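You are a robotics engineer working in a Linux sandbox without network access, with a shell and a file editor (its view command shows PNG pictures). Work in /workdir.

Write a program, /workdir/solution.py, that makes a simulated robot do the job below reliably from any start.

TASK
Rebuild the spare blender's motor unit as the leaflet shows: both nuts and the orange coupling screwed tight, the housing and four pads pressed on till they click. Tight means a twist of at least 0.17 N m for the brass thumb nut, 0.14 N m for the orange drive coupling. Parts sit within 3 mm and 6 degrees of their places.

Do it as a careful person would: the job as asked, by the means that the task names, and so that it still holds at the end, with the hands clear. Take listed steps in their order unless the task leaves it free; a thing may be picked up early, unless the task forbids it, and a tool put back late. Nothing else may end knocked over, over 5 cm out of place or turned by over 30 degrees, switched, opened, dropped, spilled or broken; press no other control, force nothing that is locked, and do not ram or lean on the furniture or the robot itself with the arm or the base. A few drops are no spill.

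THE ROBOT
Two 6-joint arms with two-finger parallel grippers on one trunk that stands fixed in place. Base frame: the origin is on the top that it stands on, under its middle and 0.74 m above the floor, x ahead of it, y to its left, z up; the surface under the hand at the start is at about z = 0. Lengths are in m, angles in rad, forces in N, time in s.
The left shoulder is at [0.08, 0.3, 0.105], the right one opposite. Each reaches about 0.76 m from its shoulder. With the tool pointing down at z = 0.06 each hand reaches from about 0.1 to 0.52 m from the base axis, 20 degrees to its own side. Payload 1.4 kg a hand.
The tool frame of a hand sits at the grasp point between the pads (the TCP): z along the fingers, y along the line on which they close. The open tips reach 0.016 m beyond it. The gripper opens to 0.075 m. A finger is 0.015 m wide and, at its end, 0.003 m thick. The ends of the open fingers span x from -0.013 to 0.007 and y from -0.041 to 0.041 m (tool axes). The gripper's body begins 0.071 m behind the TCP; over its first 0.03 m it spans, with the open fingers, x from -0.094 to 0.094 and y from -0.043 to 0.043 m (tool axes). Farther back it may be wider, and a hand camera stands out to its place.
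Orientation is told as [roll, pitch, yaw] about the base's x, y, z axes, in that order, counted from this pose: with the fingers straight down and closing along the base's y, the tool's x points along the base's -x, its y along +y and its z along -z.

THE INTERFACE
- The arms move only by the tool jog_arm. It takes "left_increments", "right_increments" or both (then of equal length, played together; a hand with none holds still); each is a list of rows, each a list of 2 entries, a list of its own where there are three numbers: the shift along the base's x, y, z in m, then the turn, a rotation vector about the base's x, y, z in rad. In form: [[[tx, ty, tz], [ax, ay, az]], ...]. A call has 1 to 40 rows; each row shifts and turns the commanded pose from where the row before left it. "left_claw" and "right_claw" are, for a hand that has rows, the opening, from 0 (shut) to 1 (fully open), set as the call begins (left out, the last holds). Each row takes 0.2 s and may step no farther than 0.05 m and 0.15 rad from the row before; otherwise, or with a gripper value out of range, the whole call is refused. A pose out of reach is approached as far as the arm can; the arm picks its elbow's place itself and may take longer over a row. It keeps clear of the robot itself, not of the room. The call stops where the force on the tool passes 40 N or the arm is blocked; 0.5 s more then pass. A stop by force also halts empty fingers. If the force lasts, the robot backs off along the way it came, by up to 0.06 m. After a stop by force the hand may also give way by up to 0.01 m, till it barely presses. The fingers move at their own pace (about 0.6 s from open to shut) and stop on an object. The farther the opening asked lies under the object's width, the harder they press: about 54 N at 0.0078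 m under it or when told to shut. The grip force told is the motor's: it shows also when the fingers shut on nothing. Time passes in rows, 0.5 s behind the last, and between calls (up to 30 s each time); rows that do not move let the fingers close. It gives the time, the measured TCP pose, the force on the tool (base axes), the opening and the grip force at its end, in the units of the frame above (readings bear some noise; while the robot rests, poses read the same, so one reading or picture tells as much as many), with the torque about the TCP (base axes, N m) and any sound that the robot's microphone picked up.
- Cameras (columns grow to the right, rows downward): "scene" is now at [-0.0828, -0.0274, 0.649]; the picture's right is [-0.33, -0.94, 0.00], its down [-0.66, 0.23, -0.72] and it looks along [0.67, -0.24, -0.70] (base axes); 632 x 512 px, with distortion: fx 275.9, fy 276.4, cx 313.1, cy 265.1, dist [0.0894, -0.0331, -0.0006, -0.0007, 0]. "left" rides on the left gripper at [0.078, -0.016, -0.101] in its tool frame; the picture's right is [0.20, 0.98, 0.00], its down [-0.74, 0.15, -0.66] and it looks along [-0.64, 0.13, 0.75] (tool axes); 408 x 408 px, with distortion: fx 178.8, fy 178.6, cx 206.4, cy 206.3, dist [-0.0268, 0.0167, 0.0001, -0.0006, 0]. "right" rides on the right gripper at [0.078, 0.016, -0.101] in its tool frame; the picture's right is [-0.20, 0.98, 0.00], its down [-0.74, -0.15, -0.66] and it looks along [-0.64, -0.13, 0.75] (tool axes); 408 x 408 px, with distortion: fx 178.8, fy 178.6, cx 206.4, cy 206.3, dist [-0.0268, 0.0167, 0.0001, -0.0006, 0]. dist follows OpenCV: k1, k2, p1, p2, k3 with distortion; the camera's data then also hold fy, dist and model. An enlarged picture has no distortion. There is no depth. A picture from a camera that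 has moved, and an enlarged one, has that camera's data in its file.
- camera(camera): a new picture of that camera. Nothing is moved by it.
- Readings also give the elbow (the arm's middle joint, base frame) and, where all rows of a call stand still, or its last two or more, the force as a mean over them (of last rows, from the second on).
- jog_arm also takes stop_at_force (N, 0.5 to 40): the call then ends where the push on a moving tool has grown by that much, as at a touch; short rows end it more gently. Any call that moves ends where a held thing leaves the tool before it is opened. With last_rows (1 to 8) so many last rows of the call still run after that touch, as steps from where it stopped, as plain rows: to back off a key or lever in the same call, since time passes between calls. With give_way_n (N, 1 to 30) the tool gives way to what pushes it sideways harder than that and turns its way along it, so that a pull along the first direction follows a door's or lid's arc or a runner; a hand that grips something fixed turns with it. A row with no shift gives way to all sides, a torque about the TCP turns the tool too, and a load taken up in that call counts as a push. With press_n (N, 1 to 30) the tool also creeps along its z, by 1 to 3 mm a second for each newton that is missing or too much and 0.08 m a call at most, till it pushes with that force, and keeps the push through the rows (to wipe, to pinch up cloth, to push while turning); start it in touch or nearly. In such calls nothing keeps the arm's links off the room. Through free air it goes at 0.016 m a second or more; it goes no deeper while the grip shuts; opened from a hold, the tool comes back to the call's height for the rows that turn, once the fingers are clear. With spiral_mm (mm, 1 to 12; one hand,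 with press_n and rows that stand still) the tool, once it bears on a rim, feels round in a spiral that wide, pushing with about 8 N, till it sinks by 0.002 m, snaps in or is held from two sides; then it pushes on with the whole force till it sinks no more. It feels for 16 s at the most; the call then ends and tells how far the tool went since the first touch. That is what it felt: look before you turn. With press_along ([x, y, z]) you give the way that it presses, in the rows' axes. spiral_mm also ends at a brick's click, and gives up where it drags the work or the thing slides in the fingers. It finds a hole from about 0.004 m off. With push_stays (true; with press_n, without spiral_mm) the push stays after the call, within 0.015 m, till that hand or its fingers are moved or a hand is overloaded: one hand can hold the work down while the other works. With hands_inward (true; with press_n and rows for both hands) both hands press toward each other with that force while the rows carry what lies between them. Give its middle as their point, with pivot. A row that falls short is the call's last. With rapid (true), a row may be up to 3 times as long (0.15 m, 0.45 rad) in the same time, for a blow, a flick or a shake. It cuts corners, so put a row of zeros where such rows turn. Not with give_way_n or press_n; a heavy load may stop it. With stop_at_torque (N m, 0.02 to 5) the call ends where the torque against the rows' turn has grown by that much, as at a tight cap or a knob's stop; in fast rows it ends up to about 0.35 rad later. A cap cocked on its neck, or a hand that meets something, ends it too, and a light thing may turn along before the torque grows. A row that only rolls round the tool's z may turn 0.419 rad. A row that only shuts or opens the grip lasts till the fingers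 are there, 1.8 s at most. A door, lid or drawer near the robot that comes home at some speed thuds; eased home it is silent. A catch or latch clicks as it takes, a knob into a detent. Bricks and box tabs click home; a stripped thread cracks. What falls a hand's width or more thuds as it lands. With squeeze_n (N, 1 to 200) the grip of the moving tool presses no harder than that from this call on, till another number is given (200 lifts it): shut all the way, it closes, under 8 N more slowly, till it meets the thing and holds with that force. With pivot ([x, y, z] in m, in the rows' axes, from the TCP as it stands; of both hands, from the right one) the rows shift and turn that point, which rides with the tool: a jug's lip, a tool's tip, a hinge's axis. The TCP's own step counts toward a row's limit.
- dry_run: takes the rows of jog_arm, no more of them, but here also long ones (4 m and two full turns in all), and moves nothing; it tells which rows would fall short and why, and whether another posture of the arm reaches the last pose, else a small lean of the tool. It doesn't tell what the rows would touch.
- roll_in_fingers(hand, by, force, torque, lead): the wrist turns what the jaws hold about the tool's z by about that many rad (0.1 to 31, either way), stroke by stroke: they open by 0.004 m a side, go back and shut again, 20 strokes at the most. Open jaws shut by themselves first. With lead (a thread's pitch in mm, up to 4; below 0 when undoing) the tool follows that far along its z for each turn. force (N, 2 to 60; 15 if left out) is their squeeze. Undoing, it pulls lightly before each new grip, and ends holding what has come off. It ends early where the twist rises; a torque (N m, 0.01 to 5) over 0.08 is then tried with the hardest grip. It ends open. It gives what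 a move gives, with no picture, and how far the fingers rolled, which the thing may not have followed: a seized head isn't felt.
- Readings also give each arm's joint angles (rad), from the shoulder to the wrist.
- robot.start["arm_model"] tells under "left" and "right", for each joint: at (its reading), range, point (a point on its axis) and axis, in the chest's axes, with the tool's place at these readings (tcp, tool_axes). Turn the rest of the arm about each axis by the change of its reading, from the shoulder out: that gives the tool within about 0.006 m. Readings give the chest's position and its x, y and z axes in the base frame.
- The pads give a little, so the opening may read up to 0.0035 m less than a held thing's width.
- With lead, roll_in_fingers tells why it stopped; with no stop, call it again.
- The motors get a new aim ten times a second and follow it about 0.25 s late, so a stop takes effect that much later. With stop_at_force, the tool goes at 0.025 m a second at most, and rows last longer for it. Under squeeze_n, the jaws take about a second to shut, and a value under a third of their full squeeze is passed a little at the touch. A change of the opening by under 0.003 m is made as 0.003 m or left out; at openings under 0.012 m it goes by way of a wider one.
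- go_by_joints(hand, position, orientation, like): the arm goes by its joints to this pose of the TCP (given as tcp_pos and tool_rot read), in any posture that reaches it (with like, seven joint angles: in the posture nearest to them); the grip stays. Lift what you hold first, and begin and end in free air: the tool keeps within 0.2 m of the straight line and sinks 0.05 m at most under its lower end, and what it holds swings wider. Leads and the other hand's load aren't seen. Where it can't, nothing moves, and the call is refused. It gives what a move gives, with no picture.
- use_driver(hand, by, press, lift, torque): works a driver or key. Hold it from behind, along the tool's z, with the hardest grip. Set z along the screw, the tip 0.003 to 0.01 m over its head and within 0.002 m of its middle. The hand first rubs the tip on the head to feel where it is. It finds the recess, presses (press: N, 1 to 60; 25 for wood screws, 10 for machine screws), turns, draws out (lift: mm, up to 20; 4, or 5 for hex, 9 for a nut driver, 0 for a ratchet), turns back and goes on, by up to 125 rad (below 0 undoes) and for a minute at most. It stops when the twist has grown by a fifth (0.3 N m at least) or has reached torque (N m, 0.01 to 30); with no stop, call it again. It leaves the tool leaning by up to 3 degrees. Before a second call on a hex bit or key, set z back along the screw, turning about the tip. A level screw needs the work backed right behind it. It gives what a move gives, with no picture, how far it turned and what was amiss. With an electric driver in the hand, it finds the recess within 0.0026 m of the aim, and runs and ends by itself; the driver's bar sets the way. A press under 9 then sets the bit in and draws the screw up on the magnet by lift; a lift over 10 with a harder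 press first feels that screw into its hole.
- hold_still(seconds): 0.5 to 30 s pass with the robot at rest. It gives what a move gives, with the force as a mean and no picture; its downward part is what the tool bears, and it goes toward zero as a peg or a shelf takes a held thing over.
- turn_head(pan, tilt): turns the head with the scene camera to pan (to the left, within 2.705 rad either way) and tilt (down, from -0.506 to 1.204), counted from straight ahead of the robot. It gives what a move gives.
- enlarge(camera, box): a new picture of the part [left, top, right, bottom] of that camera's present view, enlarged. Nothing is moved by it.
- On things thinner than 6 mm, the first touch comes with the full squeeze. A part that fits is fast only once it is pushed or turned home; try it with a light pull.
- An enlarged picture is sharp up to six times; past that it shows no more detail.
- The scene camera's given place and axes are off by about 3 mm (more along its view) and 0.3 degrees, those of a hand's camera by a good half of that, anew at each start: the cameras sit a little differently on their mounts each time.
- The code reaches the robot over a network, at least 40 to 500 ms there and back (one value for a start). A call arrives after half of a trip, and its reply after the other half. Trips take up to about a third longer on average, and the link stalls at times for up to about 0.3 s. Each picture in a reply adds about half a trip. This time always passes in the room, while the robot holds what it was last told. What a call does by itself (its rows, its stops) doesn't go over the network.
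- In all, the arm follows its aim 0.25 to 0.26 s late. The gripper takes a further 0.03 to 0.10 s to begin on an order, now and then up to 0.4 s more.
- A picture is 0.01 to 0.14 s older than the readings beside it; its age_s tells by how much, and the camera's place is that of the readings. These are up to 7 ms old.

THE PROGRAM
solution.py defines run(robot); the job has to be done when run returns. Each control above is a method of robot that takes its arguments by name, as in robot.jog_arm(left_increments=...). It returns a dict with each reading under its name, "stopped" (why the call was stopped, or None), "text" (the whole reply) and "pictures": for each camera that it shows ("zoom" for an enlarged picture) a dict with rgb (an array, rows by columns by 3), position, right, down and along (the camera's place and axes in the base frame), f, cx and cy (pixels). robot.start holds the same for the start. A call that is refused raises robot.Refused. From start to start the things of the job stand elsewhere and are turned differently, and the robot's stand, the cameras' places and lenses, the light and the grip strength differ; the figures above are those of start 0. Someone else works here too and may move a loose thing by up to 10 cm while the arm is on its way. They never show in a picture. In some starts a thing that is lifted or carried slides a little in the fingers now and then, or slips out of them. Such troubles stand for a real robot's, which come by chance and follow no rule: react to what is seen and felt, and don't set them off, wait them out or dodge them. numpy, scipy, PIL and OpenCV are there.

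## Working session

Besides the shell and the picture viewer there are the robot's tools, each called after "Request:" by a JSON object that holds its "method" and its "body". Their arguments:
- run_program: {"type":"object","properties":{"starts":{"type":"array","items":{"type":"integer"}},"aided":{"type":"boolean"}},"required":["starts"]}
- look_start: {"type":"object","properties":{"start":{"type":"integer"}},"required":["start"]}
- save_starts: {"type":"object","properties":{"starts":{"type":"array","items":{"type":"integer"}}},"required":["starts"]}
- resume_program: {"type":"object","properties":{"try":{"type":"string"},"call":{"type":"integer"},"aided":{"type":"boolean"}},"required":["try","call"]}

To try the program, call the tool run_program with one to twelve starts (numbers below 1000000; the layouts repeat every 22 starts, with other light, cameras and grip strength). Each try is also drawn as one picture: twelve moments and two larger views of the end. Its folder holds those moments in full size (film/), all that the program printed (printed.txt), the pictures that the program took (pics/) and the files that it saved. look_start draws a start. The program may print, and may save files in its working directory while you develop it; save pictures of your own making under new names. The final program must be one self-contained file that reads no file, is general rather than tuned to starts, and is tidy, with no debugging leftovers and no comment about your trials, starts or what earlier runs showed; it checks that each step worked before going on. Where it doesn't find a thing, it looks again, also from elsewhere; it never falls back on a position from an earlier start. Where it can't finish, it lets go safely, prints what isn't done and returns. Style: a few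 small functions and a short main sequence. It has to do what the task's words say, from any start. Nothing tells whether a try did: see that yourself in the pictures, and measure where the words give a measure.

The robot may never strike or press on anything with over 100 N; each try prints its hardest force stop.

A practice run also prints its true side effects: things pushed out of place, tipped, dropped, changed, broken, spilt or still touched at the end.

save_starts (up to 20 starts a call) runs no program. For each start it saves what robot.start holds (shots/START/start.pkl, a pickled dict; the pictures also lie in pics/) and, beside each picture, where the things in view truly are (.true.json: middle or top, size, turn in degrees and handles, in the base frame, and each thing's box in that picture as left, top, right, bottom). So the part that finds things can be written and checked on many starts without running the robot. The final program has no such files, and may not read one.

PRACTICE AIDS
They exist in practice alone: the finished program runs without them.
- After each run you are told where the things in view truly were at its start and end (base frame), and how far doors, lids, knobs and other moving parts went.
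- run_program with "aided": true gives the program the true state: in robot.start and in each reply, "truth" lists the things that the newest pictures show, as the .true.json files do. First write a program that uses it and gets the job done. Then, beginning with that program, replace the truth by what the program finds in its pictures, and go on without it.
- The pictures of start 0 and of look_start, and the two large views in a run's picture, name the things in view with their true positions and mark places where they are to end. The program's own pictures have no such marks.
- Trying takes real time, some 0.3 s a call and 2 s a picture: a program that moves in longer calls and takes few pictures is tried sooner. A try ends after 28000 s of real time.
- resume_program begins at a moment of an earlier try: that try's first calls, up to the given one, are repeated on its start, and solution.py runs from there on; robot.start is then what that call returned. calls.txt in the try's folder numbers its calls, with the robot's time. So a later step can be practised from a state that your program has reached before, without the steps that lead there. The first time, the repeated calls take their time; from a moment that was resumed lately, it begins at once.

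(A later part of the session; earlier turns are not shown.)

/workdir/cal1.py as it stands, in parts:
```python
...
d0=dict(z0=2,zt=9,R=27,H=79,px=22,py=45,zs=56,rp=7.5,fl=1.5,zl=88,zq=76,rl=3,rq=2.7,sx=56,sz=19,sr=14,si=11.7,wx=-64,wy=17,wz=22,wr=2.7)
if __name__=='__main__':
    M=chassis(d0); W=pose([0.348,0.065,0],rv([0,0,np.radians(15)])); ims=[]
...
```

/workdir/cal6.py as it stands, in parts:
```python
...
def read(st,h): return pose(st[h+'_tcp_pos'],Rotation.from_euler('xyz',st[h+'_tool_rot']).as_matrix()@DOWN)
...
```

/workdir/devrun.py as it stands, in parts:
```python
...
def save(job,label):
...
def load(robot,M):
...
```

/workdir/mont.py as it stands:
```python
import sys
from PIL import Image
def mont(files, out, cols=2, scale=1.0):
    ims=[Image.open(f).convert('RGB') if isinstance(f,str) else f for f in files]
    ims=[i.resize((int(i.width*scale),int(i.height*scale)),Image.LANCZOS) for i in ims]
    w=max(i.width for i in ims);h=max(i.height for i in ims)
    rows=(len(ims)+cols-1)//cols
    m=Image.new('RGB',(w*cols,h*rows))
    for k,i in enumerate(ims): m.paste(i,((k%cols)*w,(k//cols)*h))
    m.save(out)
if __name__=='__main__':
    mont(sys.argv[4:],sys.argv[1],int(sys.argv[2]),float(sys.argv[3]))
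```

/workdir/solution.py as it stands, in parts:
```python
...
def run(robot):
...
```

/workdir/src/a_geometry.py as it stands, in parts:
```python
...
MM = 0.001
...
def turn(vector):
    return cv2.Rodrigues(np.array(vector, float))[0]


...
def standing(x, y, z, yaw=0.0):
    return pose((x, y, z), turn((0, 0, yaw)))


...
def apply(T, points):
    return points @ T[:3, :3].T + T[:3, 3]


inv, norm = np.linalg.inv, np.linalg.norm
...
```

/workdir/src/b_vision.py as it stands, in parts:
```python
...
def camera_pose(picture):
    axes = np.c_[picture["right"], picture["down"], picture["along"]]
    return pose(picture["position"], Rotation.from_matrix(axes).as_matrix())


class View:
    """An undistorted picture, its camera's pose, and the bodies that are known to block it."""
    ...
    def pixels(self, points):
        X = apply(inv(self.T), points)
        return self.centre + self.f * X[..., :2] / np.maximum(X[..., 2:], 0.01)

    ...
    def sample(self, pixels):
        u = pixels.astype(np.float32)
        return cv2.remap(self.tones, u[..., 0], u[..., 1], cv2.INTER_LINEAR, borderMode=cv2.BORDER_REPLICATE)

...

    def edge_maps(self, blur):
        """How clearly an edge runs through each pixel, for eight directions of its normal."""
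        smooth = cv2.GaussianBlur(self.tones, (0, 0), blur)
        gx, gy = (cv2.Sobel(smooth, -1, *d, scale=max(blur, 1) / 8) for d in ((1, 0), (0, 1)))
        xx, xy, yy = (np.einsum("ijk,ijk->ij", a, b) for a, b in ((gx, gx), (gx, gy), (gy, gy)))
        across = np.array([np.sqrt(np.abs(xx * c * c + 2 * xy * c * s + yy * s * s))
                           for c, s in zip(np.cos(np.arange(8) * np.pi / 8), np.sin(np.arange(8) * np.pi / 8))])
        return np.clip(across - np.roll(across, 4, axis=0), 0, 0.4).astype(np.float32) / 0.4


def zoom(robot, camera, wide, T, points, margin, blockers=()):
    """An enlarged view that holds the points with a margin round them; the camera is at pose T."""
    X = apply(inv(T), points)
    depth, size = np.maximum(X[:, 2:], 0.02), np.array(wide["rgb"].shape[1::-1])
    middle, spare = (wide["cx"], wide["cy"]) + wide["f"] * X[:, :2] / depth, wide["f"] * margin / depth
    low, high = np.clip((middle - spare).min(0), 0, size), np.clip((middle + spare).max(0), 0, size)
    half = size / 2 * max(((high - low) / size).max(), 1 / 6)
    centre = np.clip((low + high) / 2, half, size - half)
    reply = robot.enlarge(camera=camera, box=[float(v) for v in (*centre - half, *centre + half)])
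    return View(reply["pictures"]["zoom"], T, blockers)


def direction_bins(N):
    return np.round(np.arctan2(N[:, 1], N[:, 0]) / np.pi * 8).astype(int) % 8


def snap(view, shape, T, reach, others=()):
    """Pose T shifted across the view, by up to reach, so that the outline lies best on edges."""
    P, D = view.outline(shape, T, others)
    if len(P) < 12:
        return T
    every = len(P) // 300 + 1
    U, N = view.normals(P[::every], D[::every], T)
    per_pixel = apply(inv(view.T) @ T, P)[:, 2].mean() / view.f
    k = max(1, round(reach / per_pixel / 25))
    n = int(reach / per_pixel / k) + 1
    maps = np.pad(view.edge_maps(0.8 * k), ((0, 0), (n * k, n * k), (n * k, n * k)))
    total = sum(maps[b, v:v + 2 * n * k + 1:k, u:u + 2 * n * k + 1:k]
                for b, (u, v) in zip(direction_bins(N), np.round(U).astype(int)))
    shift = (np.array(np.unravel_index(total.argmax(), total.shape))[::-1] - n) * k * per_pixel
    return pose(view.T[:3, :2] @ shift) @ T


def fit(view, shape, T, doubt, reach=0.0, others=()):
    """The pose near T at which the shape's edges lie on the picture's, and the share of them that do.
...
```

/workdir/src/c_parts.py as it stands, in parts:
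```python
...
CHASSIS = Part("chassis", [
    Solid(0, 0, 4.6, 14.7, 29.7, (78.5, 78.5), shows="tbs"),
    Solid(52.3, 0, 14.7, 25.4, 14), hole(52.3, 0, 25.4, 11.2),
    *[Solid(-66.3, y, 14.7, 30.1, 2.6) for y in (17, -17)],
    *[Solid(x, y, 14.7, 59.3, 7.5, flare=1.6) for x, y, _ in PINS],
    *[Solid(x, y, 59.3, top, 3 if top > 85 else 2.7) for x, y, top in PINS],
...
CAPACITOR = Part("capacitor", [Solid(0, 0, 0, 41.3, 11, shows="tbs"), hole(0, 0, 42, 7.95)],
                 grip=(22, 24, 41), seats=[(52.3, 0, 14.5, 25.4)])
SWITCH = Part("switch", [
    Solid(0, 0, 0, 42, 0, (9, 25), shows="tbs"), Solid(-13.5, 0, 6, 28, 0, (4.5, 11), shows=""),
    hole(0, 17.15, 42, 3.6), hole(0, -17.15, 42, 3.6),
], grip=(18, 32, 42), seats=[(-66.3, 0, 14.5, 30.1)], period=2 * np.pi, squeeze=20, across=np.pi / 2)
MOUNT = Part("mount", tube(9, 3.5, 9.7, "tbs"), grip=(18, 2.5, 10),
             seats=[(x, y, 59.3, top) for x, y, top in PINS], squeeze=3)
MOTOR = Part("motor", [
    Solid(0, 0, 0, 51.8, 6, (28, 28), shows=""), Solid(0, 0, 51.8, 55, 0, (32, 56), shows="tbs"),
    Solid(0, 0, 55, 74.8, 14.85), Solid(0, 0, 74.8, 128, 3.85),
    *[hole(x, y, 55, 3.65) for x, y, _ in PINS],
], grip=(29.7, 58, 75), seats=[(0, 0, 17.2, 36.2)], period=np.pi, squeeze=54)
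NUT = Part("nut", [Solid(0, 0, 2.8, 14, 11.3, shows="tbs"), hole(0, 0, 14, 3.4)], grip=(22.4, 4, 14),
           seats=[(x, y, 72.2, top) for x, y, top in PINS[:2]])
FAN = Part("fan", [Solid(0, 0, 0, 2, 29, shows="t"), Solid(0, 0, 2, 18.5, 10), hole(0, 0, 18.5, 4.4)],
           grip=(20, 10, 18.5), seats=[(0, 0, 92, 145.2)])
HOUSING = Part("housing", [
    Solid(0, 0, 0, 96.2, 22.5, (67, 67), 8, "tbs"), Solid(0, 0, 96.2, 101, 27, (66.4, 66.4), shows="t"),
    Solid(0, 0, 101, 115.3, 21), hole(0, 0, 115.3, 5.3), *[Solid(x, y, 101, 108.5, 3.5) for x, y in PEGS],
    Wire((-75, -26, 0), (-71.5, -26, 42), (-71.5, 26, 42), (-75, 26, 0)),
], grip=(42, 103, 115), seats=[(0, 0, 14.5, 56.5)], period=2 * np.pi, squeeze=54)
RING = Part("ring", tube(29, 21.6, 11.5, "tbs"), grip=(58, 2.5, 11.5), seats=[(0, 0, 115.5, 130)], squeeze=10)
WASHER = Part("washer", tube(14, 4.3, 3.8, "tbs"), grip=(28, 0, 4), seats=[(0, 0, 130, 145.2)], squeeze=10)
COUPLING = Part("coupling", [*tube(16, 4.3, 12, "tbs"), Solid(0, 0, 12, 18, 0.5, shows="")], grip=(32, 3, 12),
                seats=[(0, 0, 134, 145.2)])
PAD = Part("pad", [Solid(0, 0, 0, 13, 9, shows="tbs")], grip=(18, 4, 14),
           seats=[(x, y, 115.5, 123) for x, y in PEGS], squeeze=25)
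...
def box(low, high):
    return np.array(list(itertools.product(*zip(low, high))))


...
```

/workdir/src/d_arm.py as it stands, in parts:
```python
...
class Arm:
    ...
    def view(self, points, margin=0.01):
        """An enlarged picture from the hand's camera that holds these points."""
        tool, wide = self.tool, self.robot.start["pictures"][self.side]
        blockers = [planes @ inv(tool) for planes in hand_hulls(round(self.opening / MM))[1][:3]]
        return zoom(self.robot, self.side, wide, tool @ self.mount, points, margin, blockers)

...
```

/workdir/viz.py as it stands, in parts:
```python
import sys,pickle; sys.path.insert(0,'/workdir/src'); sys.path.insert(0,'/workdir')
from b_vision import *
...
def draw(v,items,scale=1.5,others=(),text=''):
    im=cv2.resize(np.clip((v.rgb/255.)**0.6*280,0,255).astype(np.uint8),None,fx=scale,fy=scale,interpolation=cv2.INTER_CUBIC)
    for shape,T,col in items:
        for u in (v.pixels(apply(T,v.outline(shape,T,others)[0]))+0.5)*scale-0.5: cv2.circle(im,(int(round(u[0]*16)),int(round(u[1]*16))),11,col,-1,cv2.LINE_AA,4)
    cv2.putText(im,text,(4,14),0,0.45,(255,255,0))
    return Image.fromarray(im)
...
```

Request:
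{"method": "run_program", "body": {"starts": [0,1,2,6,11,15,20,21], "aided": true}}

```text
start 0: the program ran to its end; ended at 18 s after 18 calls; force stops 0; side effects: none; picture: runs/011_start0/film.png
truly, at the start (base frame, m): blender chassis middle [0.353, -0.216, 0.044], turned -78.0 degrees; speed switch block middle [0.366, 0.033, 0.029], turned -88.0 degrees; yellow capacitor middle [0.368, 0.113, 0.029], turned -88.0 degrees; red rubber mount middle [0.281, 0.18, 0.013], turned -88.0 degrees; red rubber mount middle [0.283, 0.12, 0.013], turned -88.0 degrees; red rubber mount middle [0.285, 0.06, 0.013], turned -88.0 degrees; red rubber mount middle [0.287, 0.0, 0.013], turned -88.0 degrees; blender motor middle [0.47, 0.056, 0.072], turned -88.0 degrees; blue cooling fan middle [0.471, 0.196, 0.018], turned -88.0 degrees; cream seat ring middle [0.312, -0.442, 0.014], turned -92.0 degrees; green washer middle [0.393, -0.604, 0.018], turned -92.0 degrees; brass thumb nut middle [0.365, 0.223, 0.015], turned -88.0 degrees; brass thumb nut middle [0.367, 0.168, 0.015], turned -88.0 degrees; cream housing middle [0.442, -0.455, 0.067], turned -92.0 degrees; grey jug pad middle [0.253, -0.395, 0.016], turned -92.0 degrees; grey jug pad middle [0.252, -0.455, 0.016], turned -92.0 degrees
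truly, at the end (base frame, m): yellow capacitor middle [0.368, 0.113, 0.029], turned -88.0 degrees; blender motor middle [0.47, 0.056, 0.072], turned -88.0 degrees; blue cooling fan middle [0.471, 0.196, 0.018], turned -88.0 degrees; brass thumb nut middle [0.365, 0.223, 0.015], turned -88.0 degrees; brass thumb nut middle [0.367, 0.168, 0.015], turned -88.0 degrees

start 1: the program ran to its end; ended at 18 s after 18 calls; force stops 0; side effects: none; picture: runs/011_start1/film.png
truly, at the start (base frame, m): blender chassis middle [0.348, -0.219, 0.044], turned -97.0 degrees; speed switch block middle [0.36, 0.04, 0.029], turned -90.0 degrees; yellow capacitor middle [0.364, 0.12, 0.029], turned -90.0 degrees; red rubber mount middle [0.279, 0.189, 0.013], turned -90.0 degrees; red rubber mount middle [0.279, 0.129, 0.013], turned -90.0 degrees; red rubber mount middle [0.279, 0.069, 0.013], turned -90.0 degrees; red rubber mount middle [0.28, 0.009, 0.013], turned -90.0 degrees; blender motor middle [0.464, 0.06, 0.072], turned -90.0 degrees; blue cooling fan middle [0.469, 0.2, 0.018], turned -90.0 degrees; cream seat ring middle [0.319, -0.44, 0.014], turned -90.0 degrees; green washer middle [0.404, -0.599, 0.018], turned -90.0 degrees; brass thumb nut middle [0.363, 0.23, 0.015], turned -90.0 degrees; brass thumb nut middle [0.364, 0.175, 0.015], turned -90.0 degrees; cream housing middle [0.449, -0.449, 0.067], turned -90.0 degrees; grey jug pad middle [0.259, -0.395, 0.016], turned -90.0 degrees; grey jug pad middle [0.259, -0.455, 0.016], turned -90.0 degrees
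truly, at the end (base frame, m): yellow capacitor middle [0.364, 0.12, 0.029], turned -90.0 degrees; blender motor middle [0.464, 0.06, 0.072], turned -90.0 degrees; blue cooling fan middle [0.469, 0.2, 0.018], turned -90.0 degrees; brass thumb nut middle [0.363, 0.23, 0.015], turned -90.0 degrees; brass thumb nut middle [0.364, 0.175, 0.015], turned -90.0 degrees; small teal t-shirt middle [0.374, 0.35, 0.039], its own corners (two of the hem, then the upper outer ends) [[0.363, 0.414, 0.005], [0.372, 0.357, 0.005], [0.263, 0.313, 0.005], [0.444, 0.402, 0.005]], the middle of its top edge [0.347, 0.303, 0.012], 16% lying open; washing basket middle [0.355, 0.355, 0.045], turned 180.0 degrees

start 2: the program ran to its end; ended at 22 s after 18 calls; force stops 0; side effects: none; picture: runs/011_start2/film.png
truly, at the start (base frame, m): blender chassis middle [0.348, 0.065, 0.044], turned -75.0 degrees; speed switch block middle [0.345, 0.25, 0.029], turned -90.0 degrees; yellow capacitor middle [0.35, 0.33, 0.029], turned -90.0 degrees; red rubber mount middle [0.265, 0.4, 0.013], turned -90.0 degrees; red rubber mount middle [0.265, 0.34, 0.013], turned -90.0 degrees; red rubber mount middle [0.265, 0.28, 0.013], turned -90.0 degrees; red rubber mount middle [0.265, 0.22, 0.013], turned -90.0 degrees; blender motor middle [0.45, 0.27, 0.072], turned -90.0 degrees; blue cooling fan middle [0.455, 0.41, 0.018], turned -90.0 degrees; cream seat ring middle [0.306, -0.249, 0.014], turned -87.0 degrees; green washer middle [0.4, -0.404, 0.018], turned -87.0 degrees; brass thumb nut middle [0.35, 0.44, 0.015], turned -90.0 degrees; brass thumb nut middle [0.35, 0.385, 0.015], turned -90.0 degrees; cream housing middle [0.437, -0.251, 0.067], turned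 -87.0 degrees; grey jug pad middle [0.244, -0.208, 0.016], turned -87.0 degrees; grey jug pad middle [0.247, -0.268, 0.016], turned -87.0 degrees
truly, at the end (base frame, m): blender chassis middle [0.348, 0.065, 0.044], turned -75.0 degrees; speed switch block middle [0.345, 0.25, 0.029], turned -90.0 degrees; yellow capacitor middle [0.35, 0.33, 0.029], turned -90.0 degrees; red rubber mount middle [0.265, 0.4, 0.013], turned -90.0 degrees; red rubber mount middle [0.265, 0.34, 0.013], turned -90.0 degrees; red rubber mount middle [0.265, 0.28, 0.013], turned -90.0 degrees; blender motor middle [0.45, 0.27, 0.072], turned -90.0 degrees; blue cooling fan middle [0.455, 0.41, 0.018], turned -90.0 degrees; brass thumb nut middle [0.35, 0.44, 0.015], turned -90.0 degrees; brass thumb nut middle [0.35, 0.385, 0.015], turned -90.0 degrees

start 6: the program ran to its end; ended at 25 s after 18 calls; force stops 0; side effects: none; picture: runs/011_start6/film.png
truly, at the start (base frame, m): blender chassis middle [0.302, 0.103, 0.044], turned -101.0 degrees; speed switch block middle [0.292, 0.289, 0.029], turned -94.0 degrees; yellow capacitor middle [0.302, 0.368, 0.029], turned -94.0 degrees; red rubber mount middle [0.221, 0.444, 0.013], turned -94.0 degrees; red rubber mount middle [0.217, 0.384, 0.013], turned -94.0 degrees; red rubber mount middle [0.214, 0.324, 0.013], turned -94.0 degrees; red rubber mount middle [0.21, 0.264, 0.013], turned -94.0 degrees; blender motor middle [0.398, 0.302, 0.072], turned -94.0 degrees; blue cooling fan middle [0.412, 0.441, 0.018], turned -94.0 degrees; cream seat ring middle [0.28, -0.176, 0.014], turned -92.0 degrees; green washer middle [0.361, -0.339, 0.018], turned -92.0 degrees; brass thumb nut middle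 [0.309, 0.478, 0.015], turned -94.0 degrees; brass thumb nut middle [0.305, 0.423, 0.015], turned -94.0 degrees; cream housing middle [0.41, -0.19, 0.067], turned -92.0 degrees; grey jug pad middle [0.222, -0.13, 0.016], turned -92.0 degrees; grey jug pad middle [0.22, -0.19, 0.016], turned -92.0 degrees
truly, at the end (base frame, m): speed switch block middle [0.292, 0.289, 0.029], turned -94.0 degrees; yellow capacitor middle [0.302, 0.368, 0.029], turned -94.0 degrees; red rubber mount middle [0.221, 0.444, 0.013], turned -94.0 degrees; red rubber mount middle [0.217, 0.384, 0.013], turned -94.0 degrees; blender motor middle [0.398, 0.302, 0.072], turned -94.0 degrees; blue cooling fan middle [0.412, 0.441, 0.018], turned -94.0 degrees; brass thumb nut middle [0.309, 0.478, 0.015], turned -94.0 degrees; brass thumb nut middle [0.305, 0.423, 0.015], turned -94.0 degrees

start 11: the program ran to its end; ended at 18 s after 18 calls; force stops 0; side effects: none; picture: runs/011_start11/film.png
truly, at the start (base frame, m): blender chassis middle [0.355, 0.068, 0.044], turned -88.0 degrees; speed switch block middle [0.345, 0.25, 0.029], turned -90.0 degrees; yellow capacitor middle [0.35, 0.33, 0.029], turned -90.0 degrees; red rubber mount middle [0.265, 0.4, 0.013], turned -90.0 degrees; red rubber mount middle [0.265, 0.34, 0.013], turned -90.0 degrees; red rubber mount middle [0.265, 0.28, 0.013], turned -90.0 degrees; red rubber mount middle [0.265, 0.22, 0.013], turned -90.0 degrees; blender motor middle [0.45, 0.27, 0.072], turned -90.0 degrees; blue cooling fan middle [0.455, 0.41, 0.018], turned -90.0 degrees; cream seat ring middle [0.311, -0.214, 0.014], turned -86.0 degrees; green washer middle [0.408, -0.367, 0.018], turned -86.0 degrees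; brass thumb nut middle [0.35, 0.44, 0.015], turned -90.0 degrees; brass thumb nut middle [0.35, 0.385, 0.015], turned -90.0 degrees; cream housing middle [0.442, -0.214, 0.067], turned -86.0 degrees; grey jug pad middle [0.248, -0.174, 0.016], turned -86.0 degrees; grey jug pad middle [0.253, -0.233, 0.016], turned -86.0 degrees
truly, at the end (base frame, m): blender chassis middle [0.355, 0.068, 0.044], turned -88.0 degrees; speed switch block middle [0.345, 0.25, 0.029], turned -90.0 degrees; yellow capacitor middle [0.35, 0.33, 0.029], turned -90.0 degrees; red rubber mount middle [0.265, 0.4, 0.013], turned -90.0 degrees; red rubber mount middle [0.265, 0.34, 0.013], turned -90.0 degrees; red rubber mount middle [0.265, 0.28, 0.013], turned -90.0 degrees; blender motor middle [0.45, 0.27, 0.072], turned -90.0 degrees; blue cooling fan middle [0.455, 0.41, 0.018], turned -90.0 degrees; brass thumb nut middle [0.35, 0.44, 0.015], turned -90.0 degrees; brass thumb nut middle [0.35, 0.385, 0.015], turned -90.0 degrees

start 15: the program ran to its end; ended at 18 s after 18 calls; force stops 0; side effects: none; picture: runs/011_start15/film.png
truly, at the start (base frame, m): blender chassis middle [0.325, 0.072, 0.044], turned -62.0 degrees; speed switch block middle [0.307, 0.293, 0.029], turned -90.0 degrees; yellow capacitor middle [0.312, 0.373, 0.029], turned -90.0 degrees; red rubber mount middle [0.226, 0.323, 0.013], turned -90.0 degrees; red rubber mount middle [0.226, 0.263, 0.013], turned -90.0 degrees; blender motor middle [0.411, 0.312, 0.072], turned -90.0 degrees; blue cooling fan middle [0.417, 0.452, 0.018], turned -90.0 degrees; cream seat ring middle [0.269, -0.187, 0.014], turned -88.0 degrees; green washer middle [0.358, -0.344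, 0.018], turned -88.0 degrees; brass thumb nut middle [0.312, 0.483, 0.015], turned -90.0 degrees; brass thumb nut middle [0.312, 0.428, 0.015], turned -90.0 degrees; cream housing middle [0.399, -0.193, 0.067], turned -88.0 degrees; grey jug pad middle [0.207, -0.143, 0.016], turned -88.0 degrees; grey jug pad middle [0.209, -0.203, 0.016], turned -88.0 degrees; grey jug pad middle [0.211, -0.263, 0.016], turned -88.0 degrees; grey jug pad middle [0.212, -0.323, 0.016], turned -88.0 degrees
truly, at the end (base frame, m): blender chassis middle [0.325, 0.072, 0.044], turned -62.0 degrees; speed switch block middle [0.307, 0.293, 0.029], turned -90.0 degrees; yellow capacitor middle [0.312, 0.373, 0.029], turned -90.0 degrees; blender motor middle [0.411, 0.312, 0.072], turned -90.0 degrees; blue cooling fan middle [0.417, 0.452, 0.018], turned -90.0 degrees; brass thumb nut middle [0.312, 0.483, 0.015], turned -90.0 degrees; brass thumb nut middle [0.312, 0.428, 0.015], turned -90.0 degrees

start 20: the simulator could not run this start; take another

start 21: the program ran to its end; ended at 23 s after 18 calls; force stops 0; side effects: none; picture: runs/011_start21/film.png
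truly, at the start (base frame, m): blender chassis middle [0.334, 0.078, 0.044], turned -112.0 degrees; speed switch block middle [0.301, 0.294, 0.029], turned -89.0 degrees; yellow capacitor middle [0.303, 0.374, 0.029], turned -89.0 degrees; red rubber mount middle [0.217, 0.442, 0.013], turned -89.0 degrees; red rubber mount middle [0.218, 0.382, 0.013], turned -89.0 degrees; red rubber mount middle [0.219, 0.322, 0.013], turned -89.0 degrees; red rubber mount middle [0.221, 0.262, 0.013], turned -89.0 degrees; blender motor middle [0.406, 0.316, 0.072], turned -88.0 degrees; blue cooling fan middle [0.407, 0.456, 0.018], turned -89.0 degrees; cream seat ring middle [0.278, -0.191, 0.014], turned -92.0 degrees; green washer middle [0.357, -0.354, 0.018], turned -92.0 degrees; brass thumb nut middle [0.301, 0.484, 0.015], turned -89.0 degrees; brass thumb nut middle [0.302, 0.429, 0.015], turned -89.0 degrees; cream housing middle [0.407, -0.207, 0.067], turned -92.0 degrees; grey jug pad middle [0.22, -0.144, 0.016], turned -92.0 degrees; grey jug pad middle [0.217, -0.204, 0.016], turned -92.0 degrees
truly, at the end (base frame, m): speed switch block middle [0.301, 0.294, 0.029], turned -89.0 degrees; yellow capacitor middle [0.303, 0.374, 0.029], turned -89.0 degrees; red rubber mount middle [0.217, 0.442, 0.013], turned -89.0 degrees; red rubber mount middle [0.218, 0.382, 0.013], turned -89.0 degrees; red rubber mount middle [0.219, 0.322, 0.013], turned -89.0 degrees; blender motor middle [0.406, 0.316, 0.072], turned -88.0 degrees; blue cooling fan middle [0.407, 0.456, 0.018], turned -89.0 degrees; brass thumb nut middle [0.301, 0.484, 0.015], turned -89.0 degrees; brass thumb nut middle [0.302, 0.429, 0.015], turned -89.0 degrees
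```

```bash
cd /workdir && cat runs/011_start0/log.txt | cut -c1-250; cat runs/011_start6/log.txt | cut -c1-250; ls runs/011_start0/pics; python3 - <<'EOF'
import glob
from mont import mont
fs=[sorted(glob.glob(f'runs/011_start{k}/pics/*scene.png'))[i] for k,i in ((0,1),(6,1),(0,2),(6,2))]
mont(fs,'/tmp/a.png',2)
EOF
```

```text
   0.0 limits [[-2.58, 3.02], [-1.54, 2.06], [0.03, 3.05], [-1.54, 1.54], [0.03, 3.11], [-2.06, 2.06]]
   4.4 stop None [-3.4  1.4 -4.3  9.5 -4.5  4.9]
   8.9 stop None [-16.1   2.8  10.2  12.3 -18.7 -10. ]
   0.0 limits [[-2.58, 3.02], [-1.54, 2.06], [0.03, 3.05], [-1.54, 1.54], [0.03, 3.11], [-2.06, 2.06]]
   4.5 stop None [24.3  8.  -5.  15.  29.  -8.9]
   9.3 stop None [  3.6   8.4 -18.   21.8   4.8   3.1]
000_left.json
000_left.png
000_right.json
000_right.png
000_scene.json
000_scene.png
005_scene.json
005_scene.png
006_zoom.json
006_zoom.png
007_zoom.json
007_zoom.png
008_zoom.json
008_zoom.png
009_zoom.json
009_zoom.png
010_zoom.json
010_zoom.png
011_zoom.json
011_zoom.png
012_zoom.json
012_zoom.png
013_zoom.json
013_zoom.png
014_zoom.json
014_zoom.png
015_zoom.json
015_zoom.png
017_scene.json
017_scene.png
019_scene.json
019_scene.png
```

View /tmp/a.png

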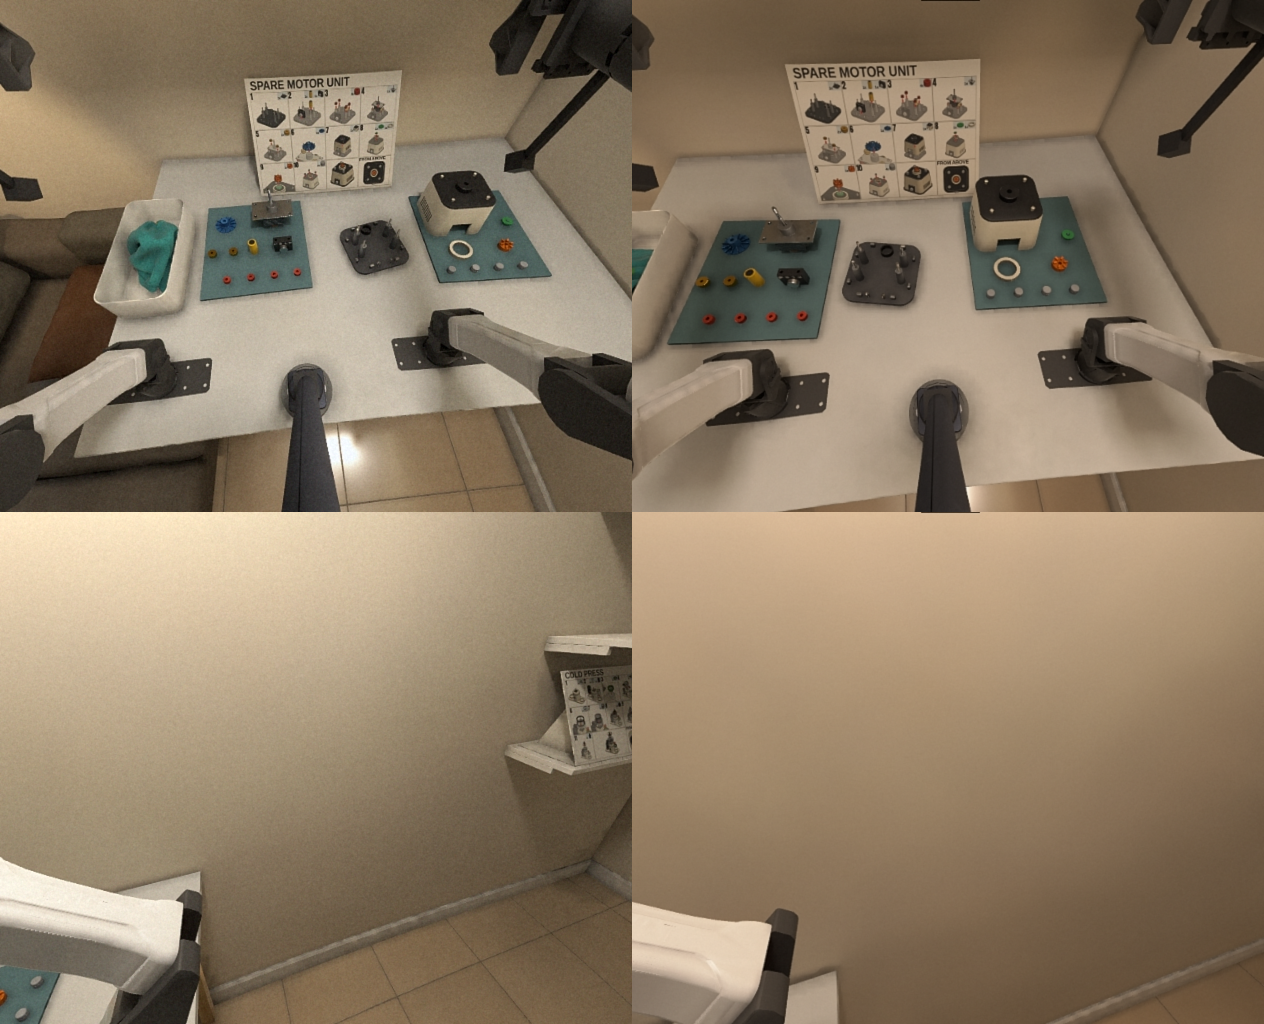

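```bash
cd /workdir && python3 - <<'EOF'
import pickle,numpy as np
from PIL import Image
from mont import mont
ims=[]
for k,ids in((0,(0,3,5,8)),(21,(1,4,6,9)),(11,(1,2,4,7))):
    d=pickle.load(open(f'runs/011_start{k}/survey.pkl','rb'))
    print([round(t[1]) for t in d['tiles']], len(d['truth']))
    ims+=[Image.fromarray(d['tiles'][i][0]) for i in ids]
mont(ims,'/tmp/a.png',4,0.62)
EOF
```

```text
[1140, 1246, 1366, 1292, 1100, 1369, 1488, 1602, 1524, 1320] 16
[1141, 1246, 1364, 1292, 1100, 1370, 1488, 1585, 1522, 1319] 16
[1140, 1246, 1368, 1292, 1100, 1370, 1488, 1504, 1510, 1319] 16
```

View /tmp/a.png

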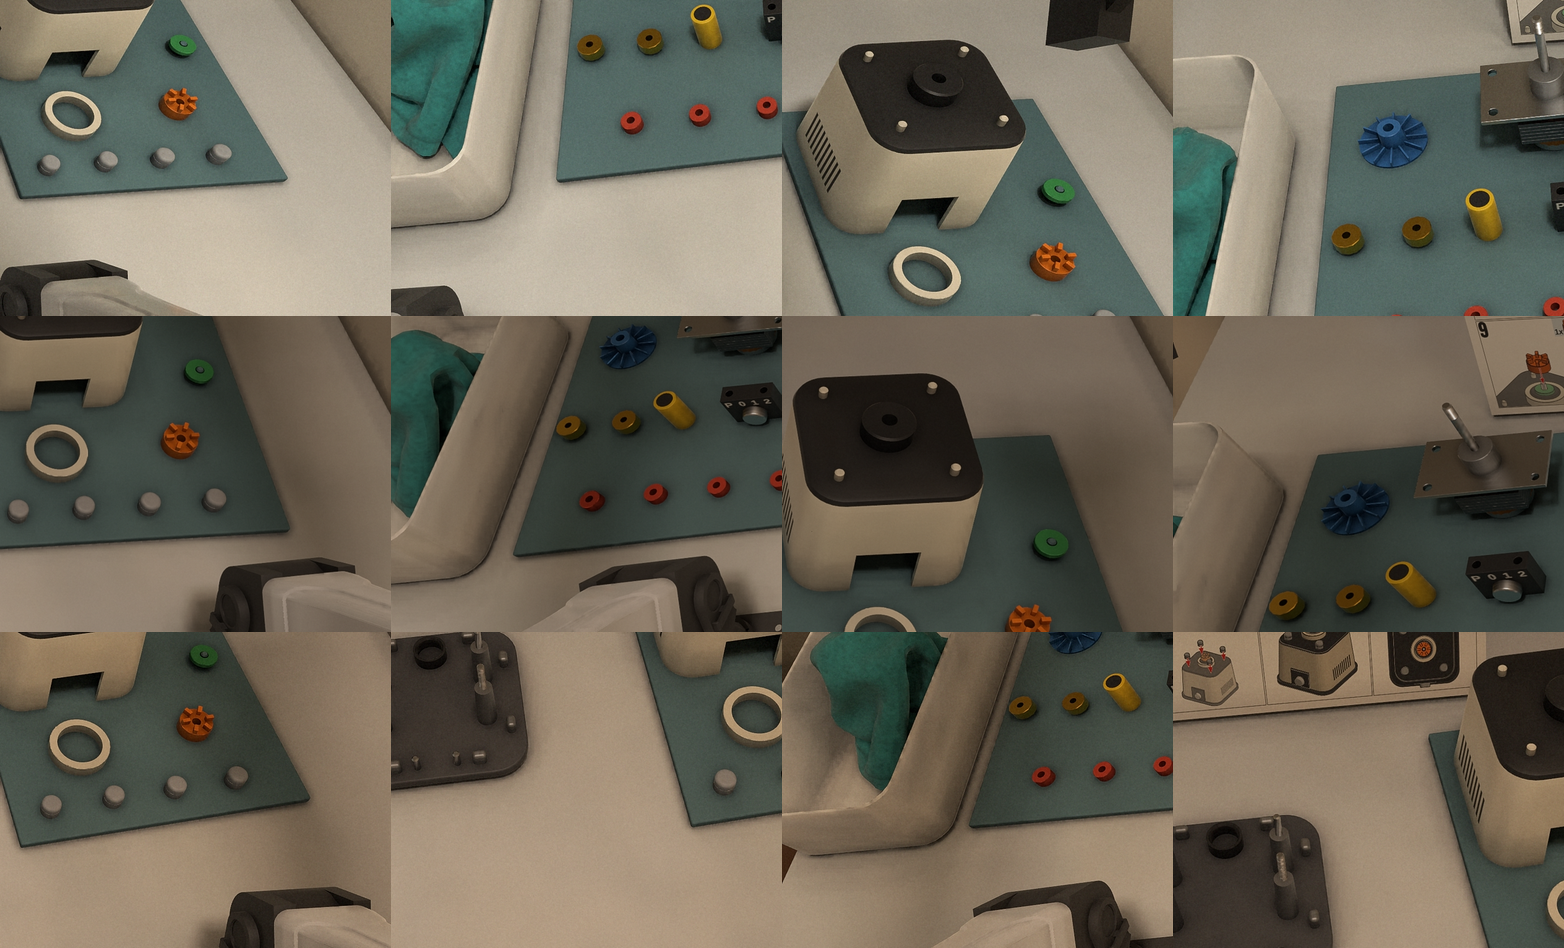

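```bash
cd /workdir
python3 - <<'EOF'
import re
s=open('src/b_vision.py').read()
old=s[s.index('    def edge_maps(self, blur):'):s.index('def zoom(')]
new='''
def edge_maps(tones, blur):
    """How clearly an edge runs through each pixel, for eight directions of its normal."""
    smooth = cv2.GaussianBlur(tones, (0, 0), blur)
    gx, gy = (cv2.Sobel(smooth, -1, *d, scale=max(blur, 1) / 8) for d in ((1, 0), (0, 1)))
    xx, xy, yy = (np.einsum("ijk,ijk->ij", a, b) for a, b in ((gx, gx), (gx, gy), (gy, gy)))
    angles = np.arange(8, dtype=np.float32) * np.pi / 8
    across = np.array([np.sqrt(abs(xx * c * c + 2 * xy * c * s + yy * s * s))
                       for c, s in zip(np.cos(angles), np.sin(angles))])
    return np.clip(across - np.roll(across, 4, axis=0), 0, 0.4) / 0.4


'''
s=s.replace(old,new).replace('view.edge_maps(0.8 * k)','edge_maps(view.tones, 0.8 * k)')
open('src/b_vision.py','w').write(s)
EOF
cat > /tmp/s1.py <<'EOF'
import sys; sys.path.insert(0,'/workdir/src'); sys.path.insert(0,'/workdir')
import pickle,time
from c_parts import *
from viz import draw,mont
from scipy.ndimage import maximum_filter
def mosaic(d):
    T=camera_pose(d['wide']); f=1100
    X=apply(inv(T),box((0.05,-0.7,0),(0.58,0.58,0.1))); u=f*X[:,:2]/X[:,2:]
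    low,size=u.min(0),np.ptp(u,axis=0).astype(int)
    rgb=np.zeros((size[1],size[0],3),np.uint8)
    for im,ft,c in d['tiles']:
        k=f/ft
        cv2.warpAffine(im,np.c_[np.eye(2)*k,-k*c-low],tuple(size),rgb,borderMode=cv2.BORDER_TRANSPARENT)
    return View(dict(rgb=rgb,f=f,cx=-low[0],cy=-low[1]),T)
def plan_grid(cell,z):
    return np.stack(np.meshgrid(np.arange(0.05,0.58,cell),np.arange(-0.7,0.58,cell),[z],indexing='ij'),-1)[:,:,0]
FACE={HOUSING:1,MOTOR:1}
def spots(view,part,n):
    face=part.shape[FACE.get(part,0)]; cell=0.002 if part.radius>0.05 else 0.001
    grid=plan_grid(cell,MAT+face.size[3]*MM)
    maps=edge_maps(view.sample(view.pixels(grid)),1.0); m=int(part.radius/cell)+2; h,w=grid.shape[:2]
    maps=np.pad(maps,((0,0),(m,m),(m,m)))
    P,D=(c[::len(c)//40+1] for c in face.rims[0])
    yaws=np.arange(0,np.pi,2*cell/part.radius) if part.period else [0.]
    best,turns=np.zeros((2,h,w),np.float32)
    for yaw in yaws:
        R=turn((0,0,yaw)); tot=0
        for b,(i,j) in zip(direction_bins((D@R.T)[:,:2]*(1,-1)),np.round((P@R.T)[:,:2]/cell).astype(int)+m): tot=tot+maps[b,i:i+h,j:j+w]
        turns[tot>best]=yaw; best=np.maximum(best,tot)
    pk=np.argwhere((best==maximum_filter(best,15))&(best>0.2*len(P))); pk=sorted(pk,key=lambda p:-best[tuple(p)])[:n]
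    return [(standing(*grid[tuple(p)][:2],MAT,turns[tuple(p)]),best[tuple(p)]/len(P)) for p in pk]
MAT=0.008
if __name__=='__main__':
  for k in map(int,sys.argv[1:]):
    d=pickle.load(open(f'/workdir/runs/011_start{k}/survey.pkl','rb')); v=mosaic(d); items=[]
    g=v.sample(v.pixels(plan_grid(0.01,0))).reshape(-1,3)**2; l=g.sum(1); white=g[(l>np.percentile(l,75))&(l<np.percentile(l,95))].mean(0); print(k,v.rgb.shape,'white',white)
    for part,n in((CHASSIS,1),(HOUSING,1),(MOTOR,1),(SWITCH,1),(RING,1),(FAN,1),(COUPLING,1),(WASHER,1),(CAPACITOR,1),(NUT,2),(MOUNT,4),(PAD,4)):
        t0=time.time(); out=[]
        for T,s in spots(v,part,n+5):
            turns=np.arange(0,part.period-0.1,np.pi/2) if part.period else [0]
            T,sc=max((fit(v,part.shape,T@standing(0,0,0,a),(0.01,0.004,0.003,0.05)) for a in turns),key=lambda o:o[1])
            c=np.median(v.sample(v.pixels(apply(T,part.surface*(0.8,0.8,1)))[None])[0]**2,axis=0)/white
            out.append((sc,s,T,np.log([c[0]/c[1],c[2]/c[1],c[1]])))
        out.sort(key=lambda o:-o[0])
        print('  ',part.name,'%.1fs'%(time.time()-t0),' | '.join('%.2f %.2f (%.0f %.0f %.0f) c%.2f,%.2f,%.1f'%(o[0],o[1],*o[2][:3,3]*1000,*o[3]) for o in out[:n+1]))
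        items+=[(part.shape,o[2],(0,255,0)) for o in out[:n]]
    draw(v,items,0.8).save('/tmp/a.png')
EOF
export OMP_NUM_THREADS=1 OPENBLAS_NUM_THREADS=1; python3 /tmp/s1.py 0 21
```

```text
0 (952, 2665, 3) white [191.05 180.73 163.13]
   chassis 4.0s 0.77 0.92 (353 -219 0) c0.00,0.02,-1.1 | 0.22 0.65 (473 43 3) c-0.11,-0.07,-0.8
   housing 3.0s 0.85 1.00 (440 -456 13) c0.03,-0.02,-1.5 | 0.42 0.70 (398 39 -7) c-0.13,0.05,-0.7
   motor 1.5s 0.80 0.90 (470 53 8) c0.04,-0.07,-0.8 | 0.28 0.69 (469 28 9) c0.03,-0.08,-0.7
   switch 3.7s 0.97 0.86 (372 30 7) c-0.00,-0.01,-1.5 | 0.37 0.84 (525 35 8) c0.05,-0.08,-0.7
   ring 0.9s 0.94 1.00 (313 -445 8) c-0.16,0.04,-0.6 | 0.94 1.00 (313 -445 9) c-0.16,0.04,-0.6
   fan 0.7s 0.52 1.00 (317 -449 12) c-0.18,0.03,-0.7 | 0.52 1.00 (317 -449 12) c-0.18,0.03,-0.7
   coupling 0.5s 0.79 0.91 (316 -567 7) c0.68,-1.18,-0.9 | 0.40 0.80 (392 -606 8) c-0.58,-0.34,-0.6
   washer 0.6s 0.91 0.99 (400 -615 9) c-0.77,-0.53,-0.4 | 0.47 0.96 (370 166 8) c0.14,-1.31,-1.0
   capacitor 0.6s 0.99 1.00 (372 111 5) c0.19,-1.13,-0.6 | 0.38 1.00 (347 157 7) c0.08,-0.83,-1.0
   nut 0.6s 0.83 1.00 (364 219 9) c0.06,-1.34,-1.0 | 0.47 1.00 (362 30 8) c-0.25,0.06,-0.7 | 0.38 1.00 (277 174 8) c0.31,-0.25,-1.1
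   mount 0.7s 1.00 1.00 (282 178 7) c0.99,-0.30,-1.4 | 0.58 1.00 (252 -583 8) c-0.02,0.03,-0.2 | 0.58 1.00 (252 -583 8) c-0.02,0.03,-0.2 | 0.54 1.00 (257 -401 7) c-0.02,0.02,-0.2 | 0.54 1.00 (257 -402 7) c-0.02,0.02,-0.2
   pad 0.7s 0.91 1.00 (250 -579 8) c-0.03,0.03,-0.2 | 0.91 1.00 (250 -579 8) c-0.03,0.03,-0.2 | 0.85 1.00 (252 -519 8) c-0.02,0.03,-0.2 | 0.84 1.00 (255 -399 7) c-0.02,0.02,-0.2 | 0.84 1.00 (255 -399 7) c-0.02,0.02,-0.2
21 (952, 2664, 3) white [142.77 127.37 109.98]
   chassis 3.9s 0.79 1.00 (338 80 -0) c0.00,0.04,-1.0 | 0.16 1.00 (488 -235 13) c0.05,-0.02,-1.6
   housing 2.9s 0.85 1.00 (410 -204 12) c0.05,-0.02,-1.5 | 0.26 0.95 (270 66 10) c0.00,0.04,-0.9
   motor 1.6s 0.82 0.89 (408 317 8) c0.06,-0.09,-0.8 | 0.37 0.85 (516 -8 9) c0.06,-0.02,-1.5
   switch 3.8s 0.44 0.78 (372 334 8) c-0.27,0.08,-0.8 | 0.29 0.78 (462 295 8) c0.06,-0.10,-0.8
   ring 0.7s 0.92 1.00 (284 -190 6) c-0.18,0.05,-0.6 | 0.92 1.00 (284 -190 6) c-0.18,0.05,-0.6
   fan 0.6s 0.45 1.00 (286 -190 13) c-0.22,0.06,-0.7 | 0.45 1.00 (286 -190 13) c-0.22,0.06,-0.7
   coupling 0.6s 0.91 0.92 (285 -310 6) c0.70,-1.27,-1.0 | 0.48 0.78 (531 299 8) c-0.19,-0.16,-0.4
   washer 0.6s 0.87 0.96 (368 -356 8) c-0.79,-0.58,-0.5 | 0.51 0.85 (280 -305 8) c0.73,-1.08,-1.1
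   capacitor 0.7s 1.00 0.98 (309 378 5) c0.21,-1.33,-0.6 | 0.36 1.00 (288 411 7) c-0.19,-1.08,-0.9
   nut 0.6s 0.70 1.00 (305 430 8) c0.18,-1.16,-1.3 | 0.70 1.00 (305 430 8) c0.18,-1.16,-1.3 | 0.66 1.00 (304 485 8) c0.30,-1.00,-1.3
   mount 0.7s 1.00 1.00 (223 385 6) c1.12,-0.36,-1.8 | 0.50 1.00 (220 -324 7) c-0.00,0.03,-0.3 | 0.50 1.00 (220 -324 7) c-0.00,0.03,-0.3 | 0.50 1.00 (220 -324 7) c-0.00,0.03,-0.3 | 0.49 1.00 (224 -203 7) c-0.01,0.04,-0.2
   pad 0.6s 0.88 1.00 (218 -322 7) c-0.00,0.04,-0.3 | 0.88 1.00 (218 -322 7) c-0.00,0.04,-0.3 | 0.88 1.00 (218 -322 7) c-0.00,0.04,-0.3 | 0.88 1.00 (222 -202 7) c-0.01,0.04,-0.2 | 0.88 1.00 (222 -202 7) c-0.01,0.04,-0.2
```

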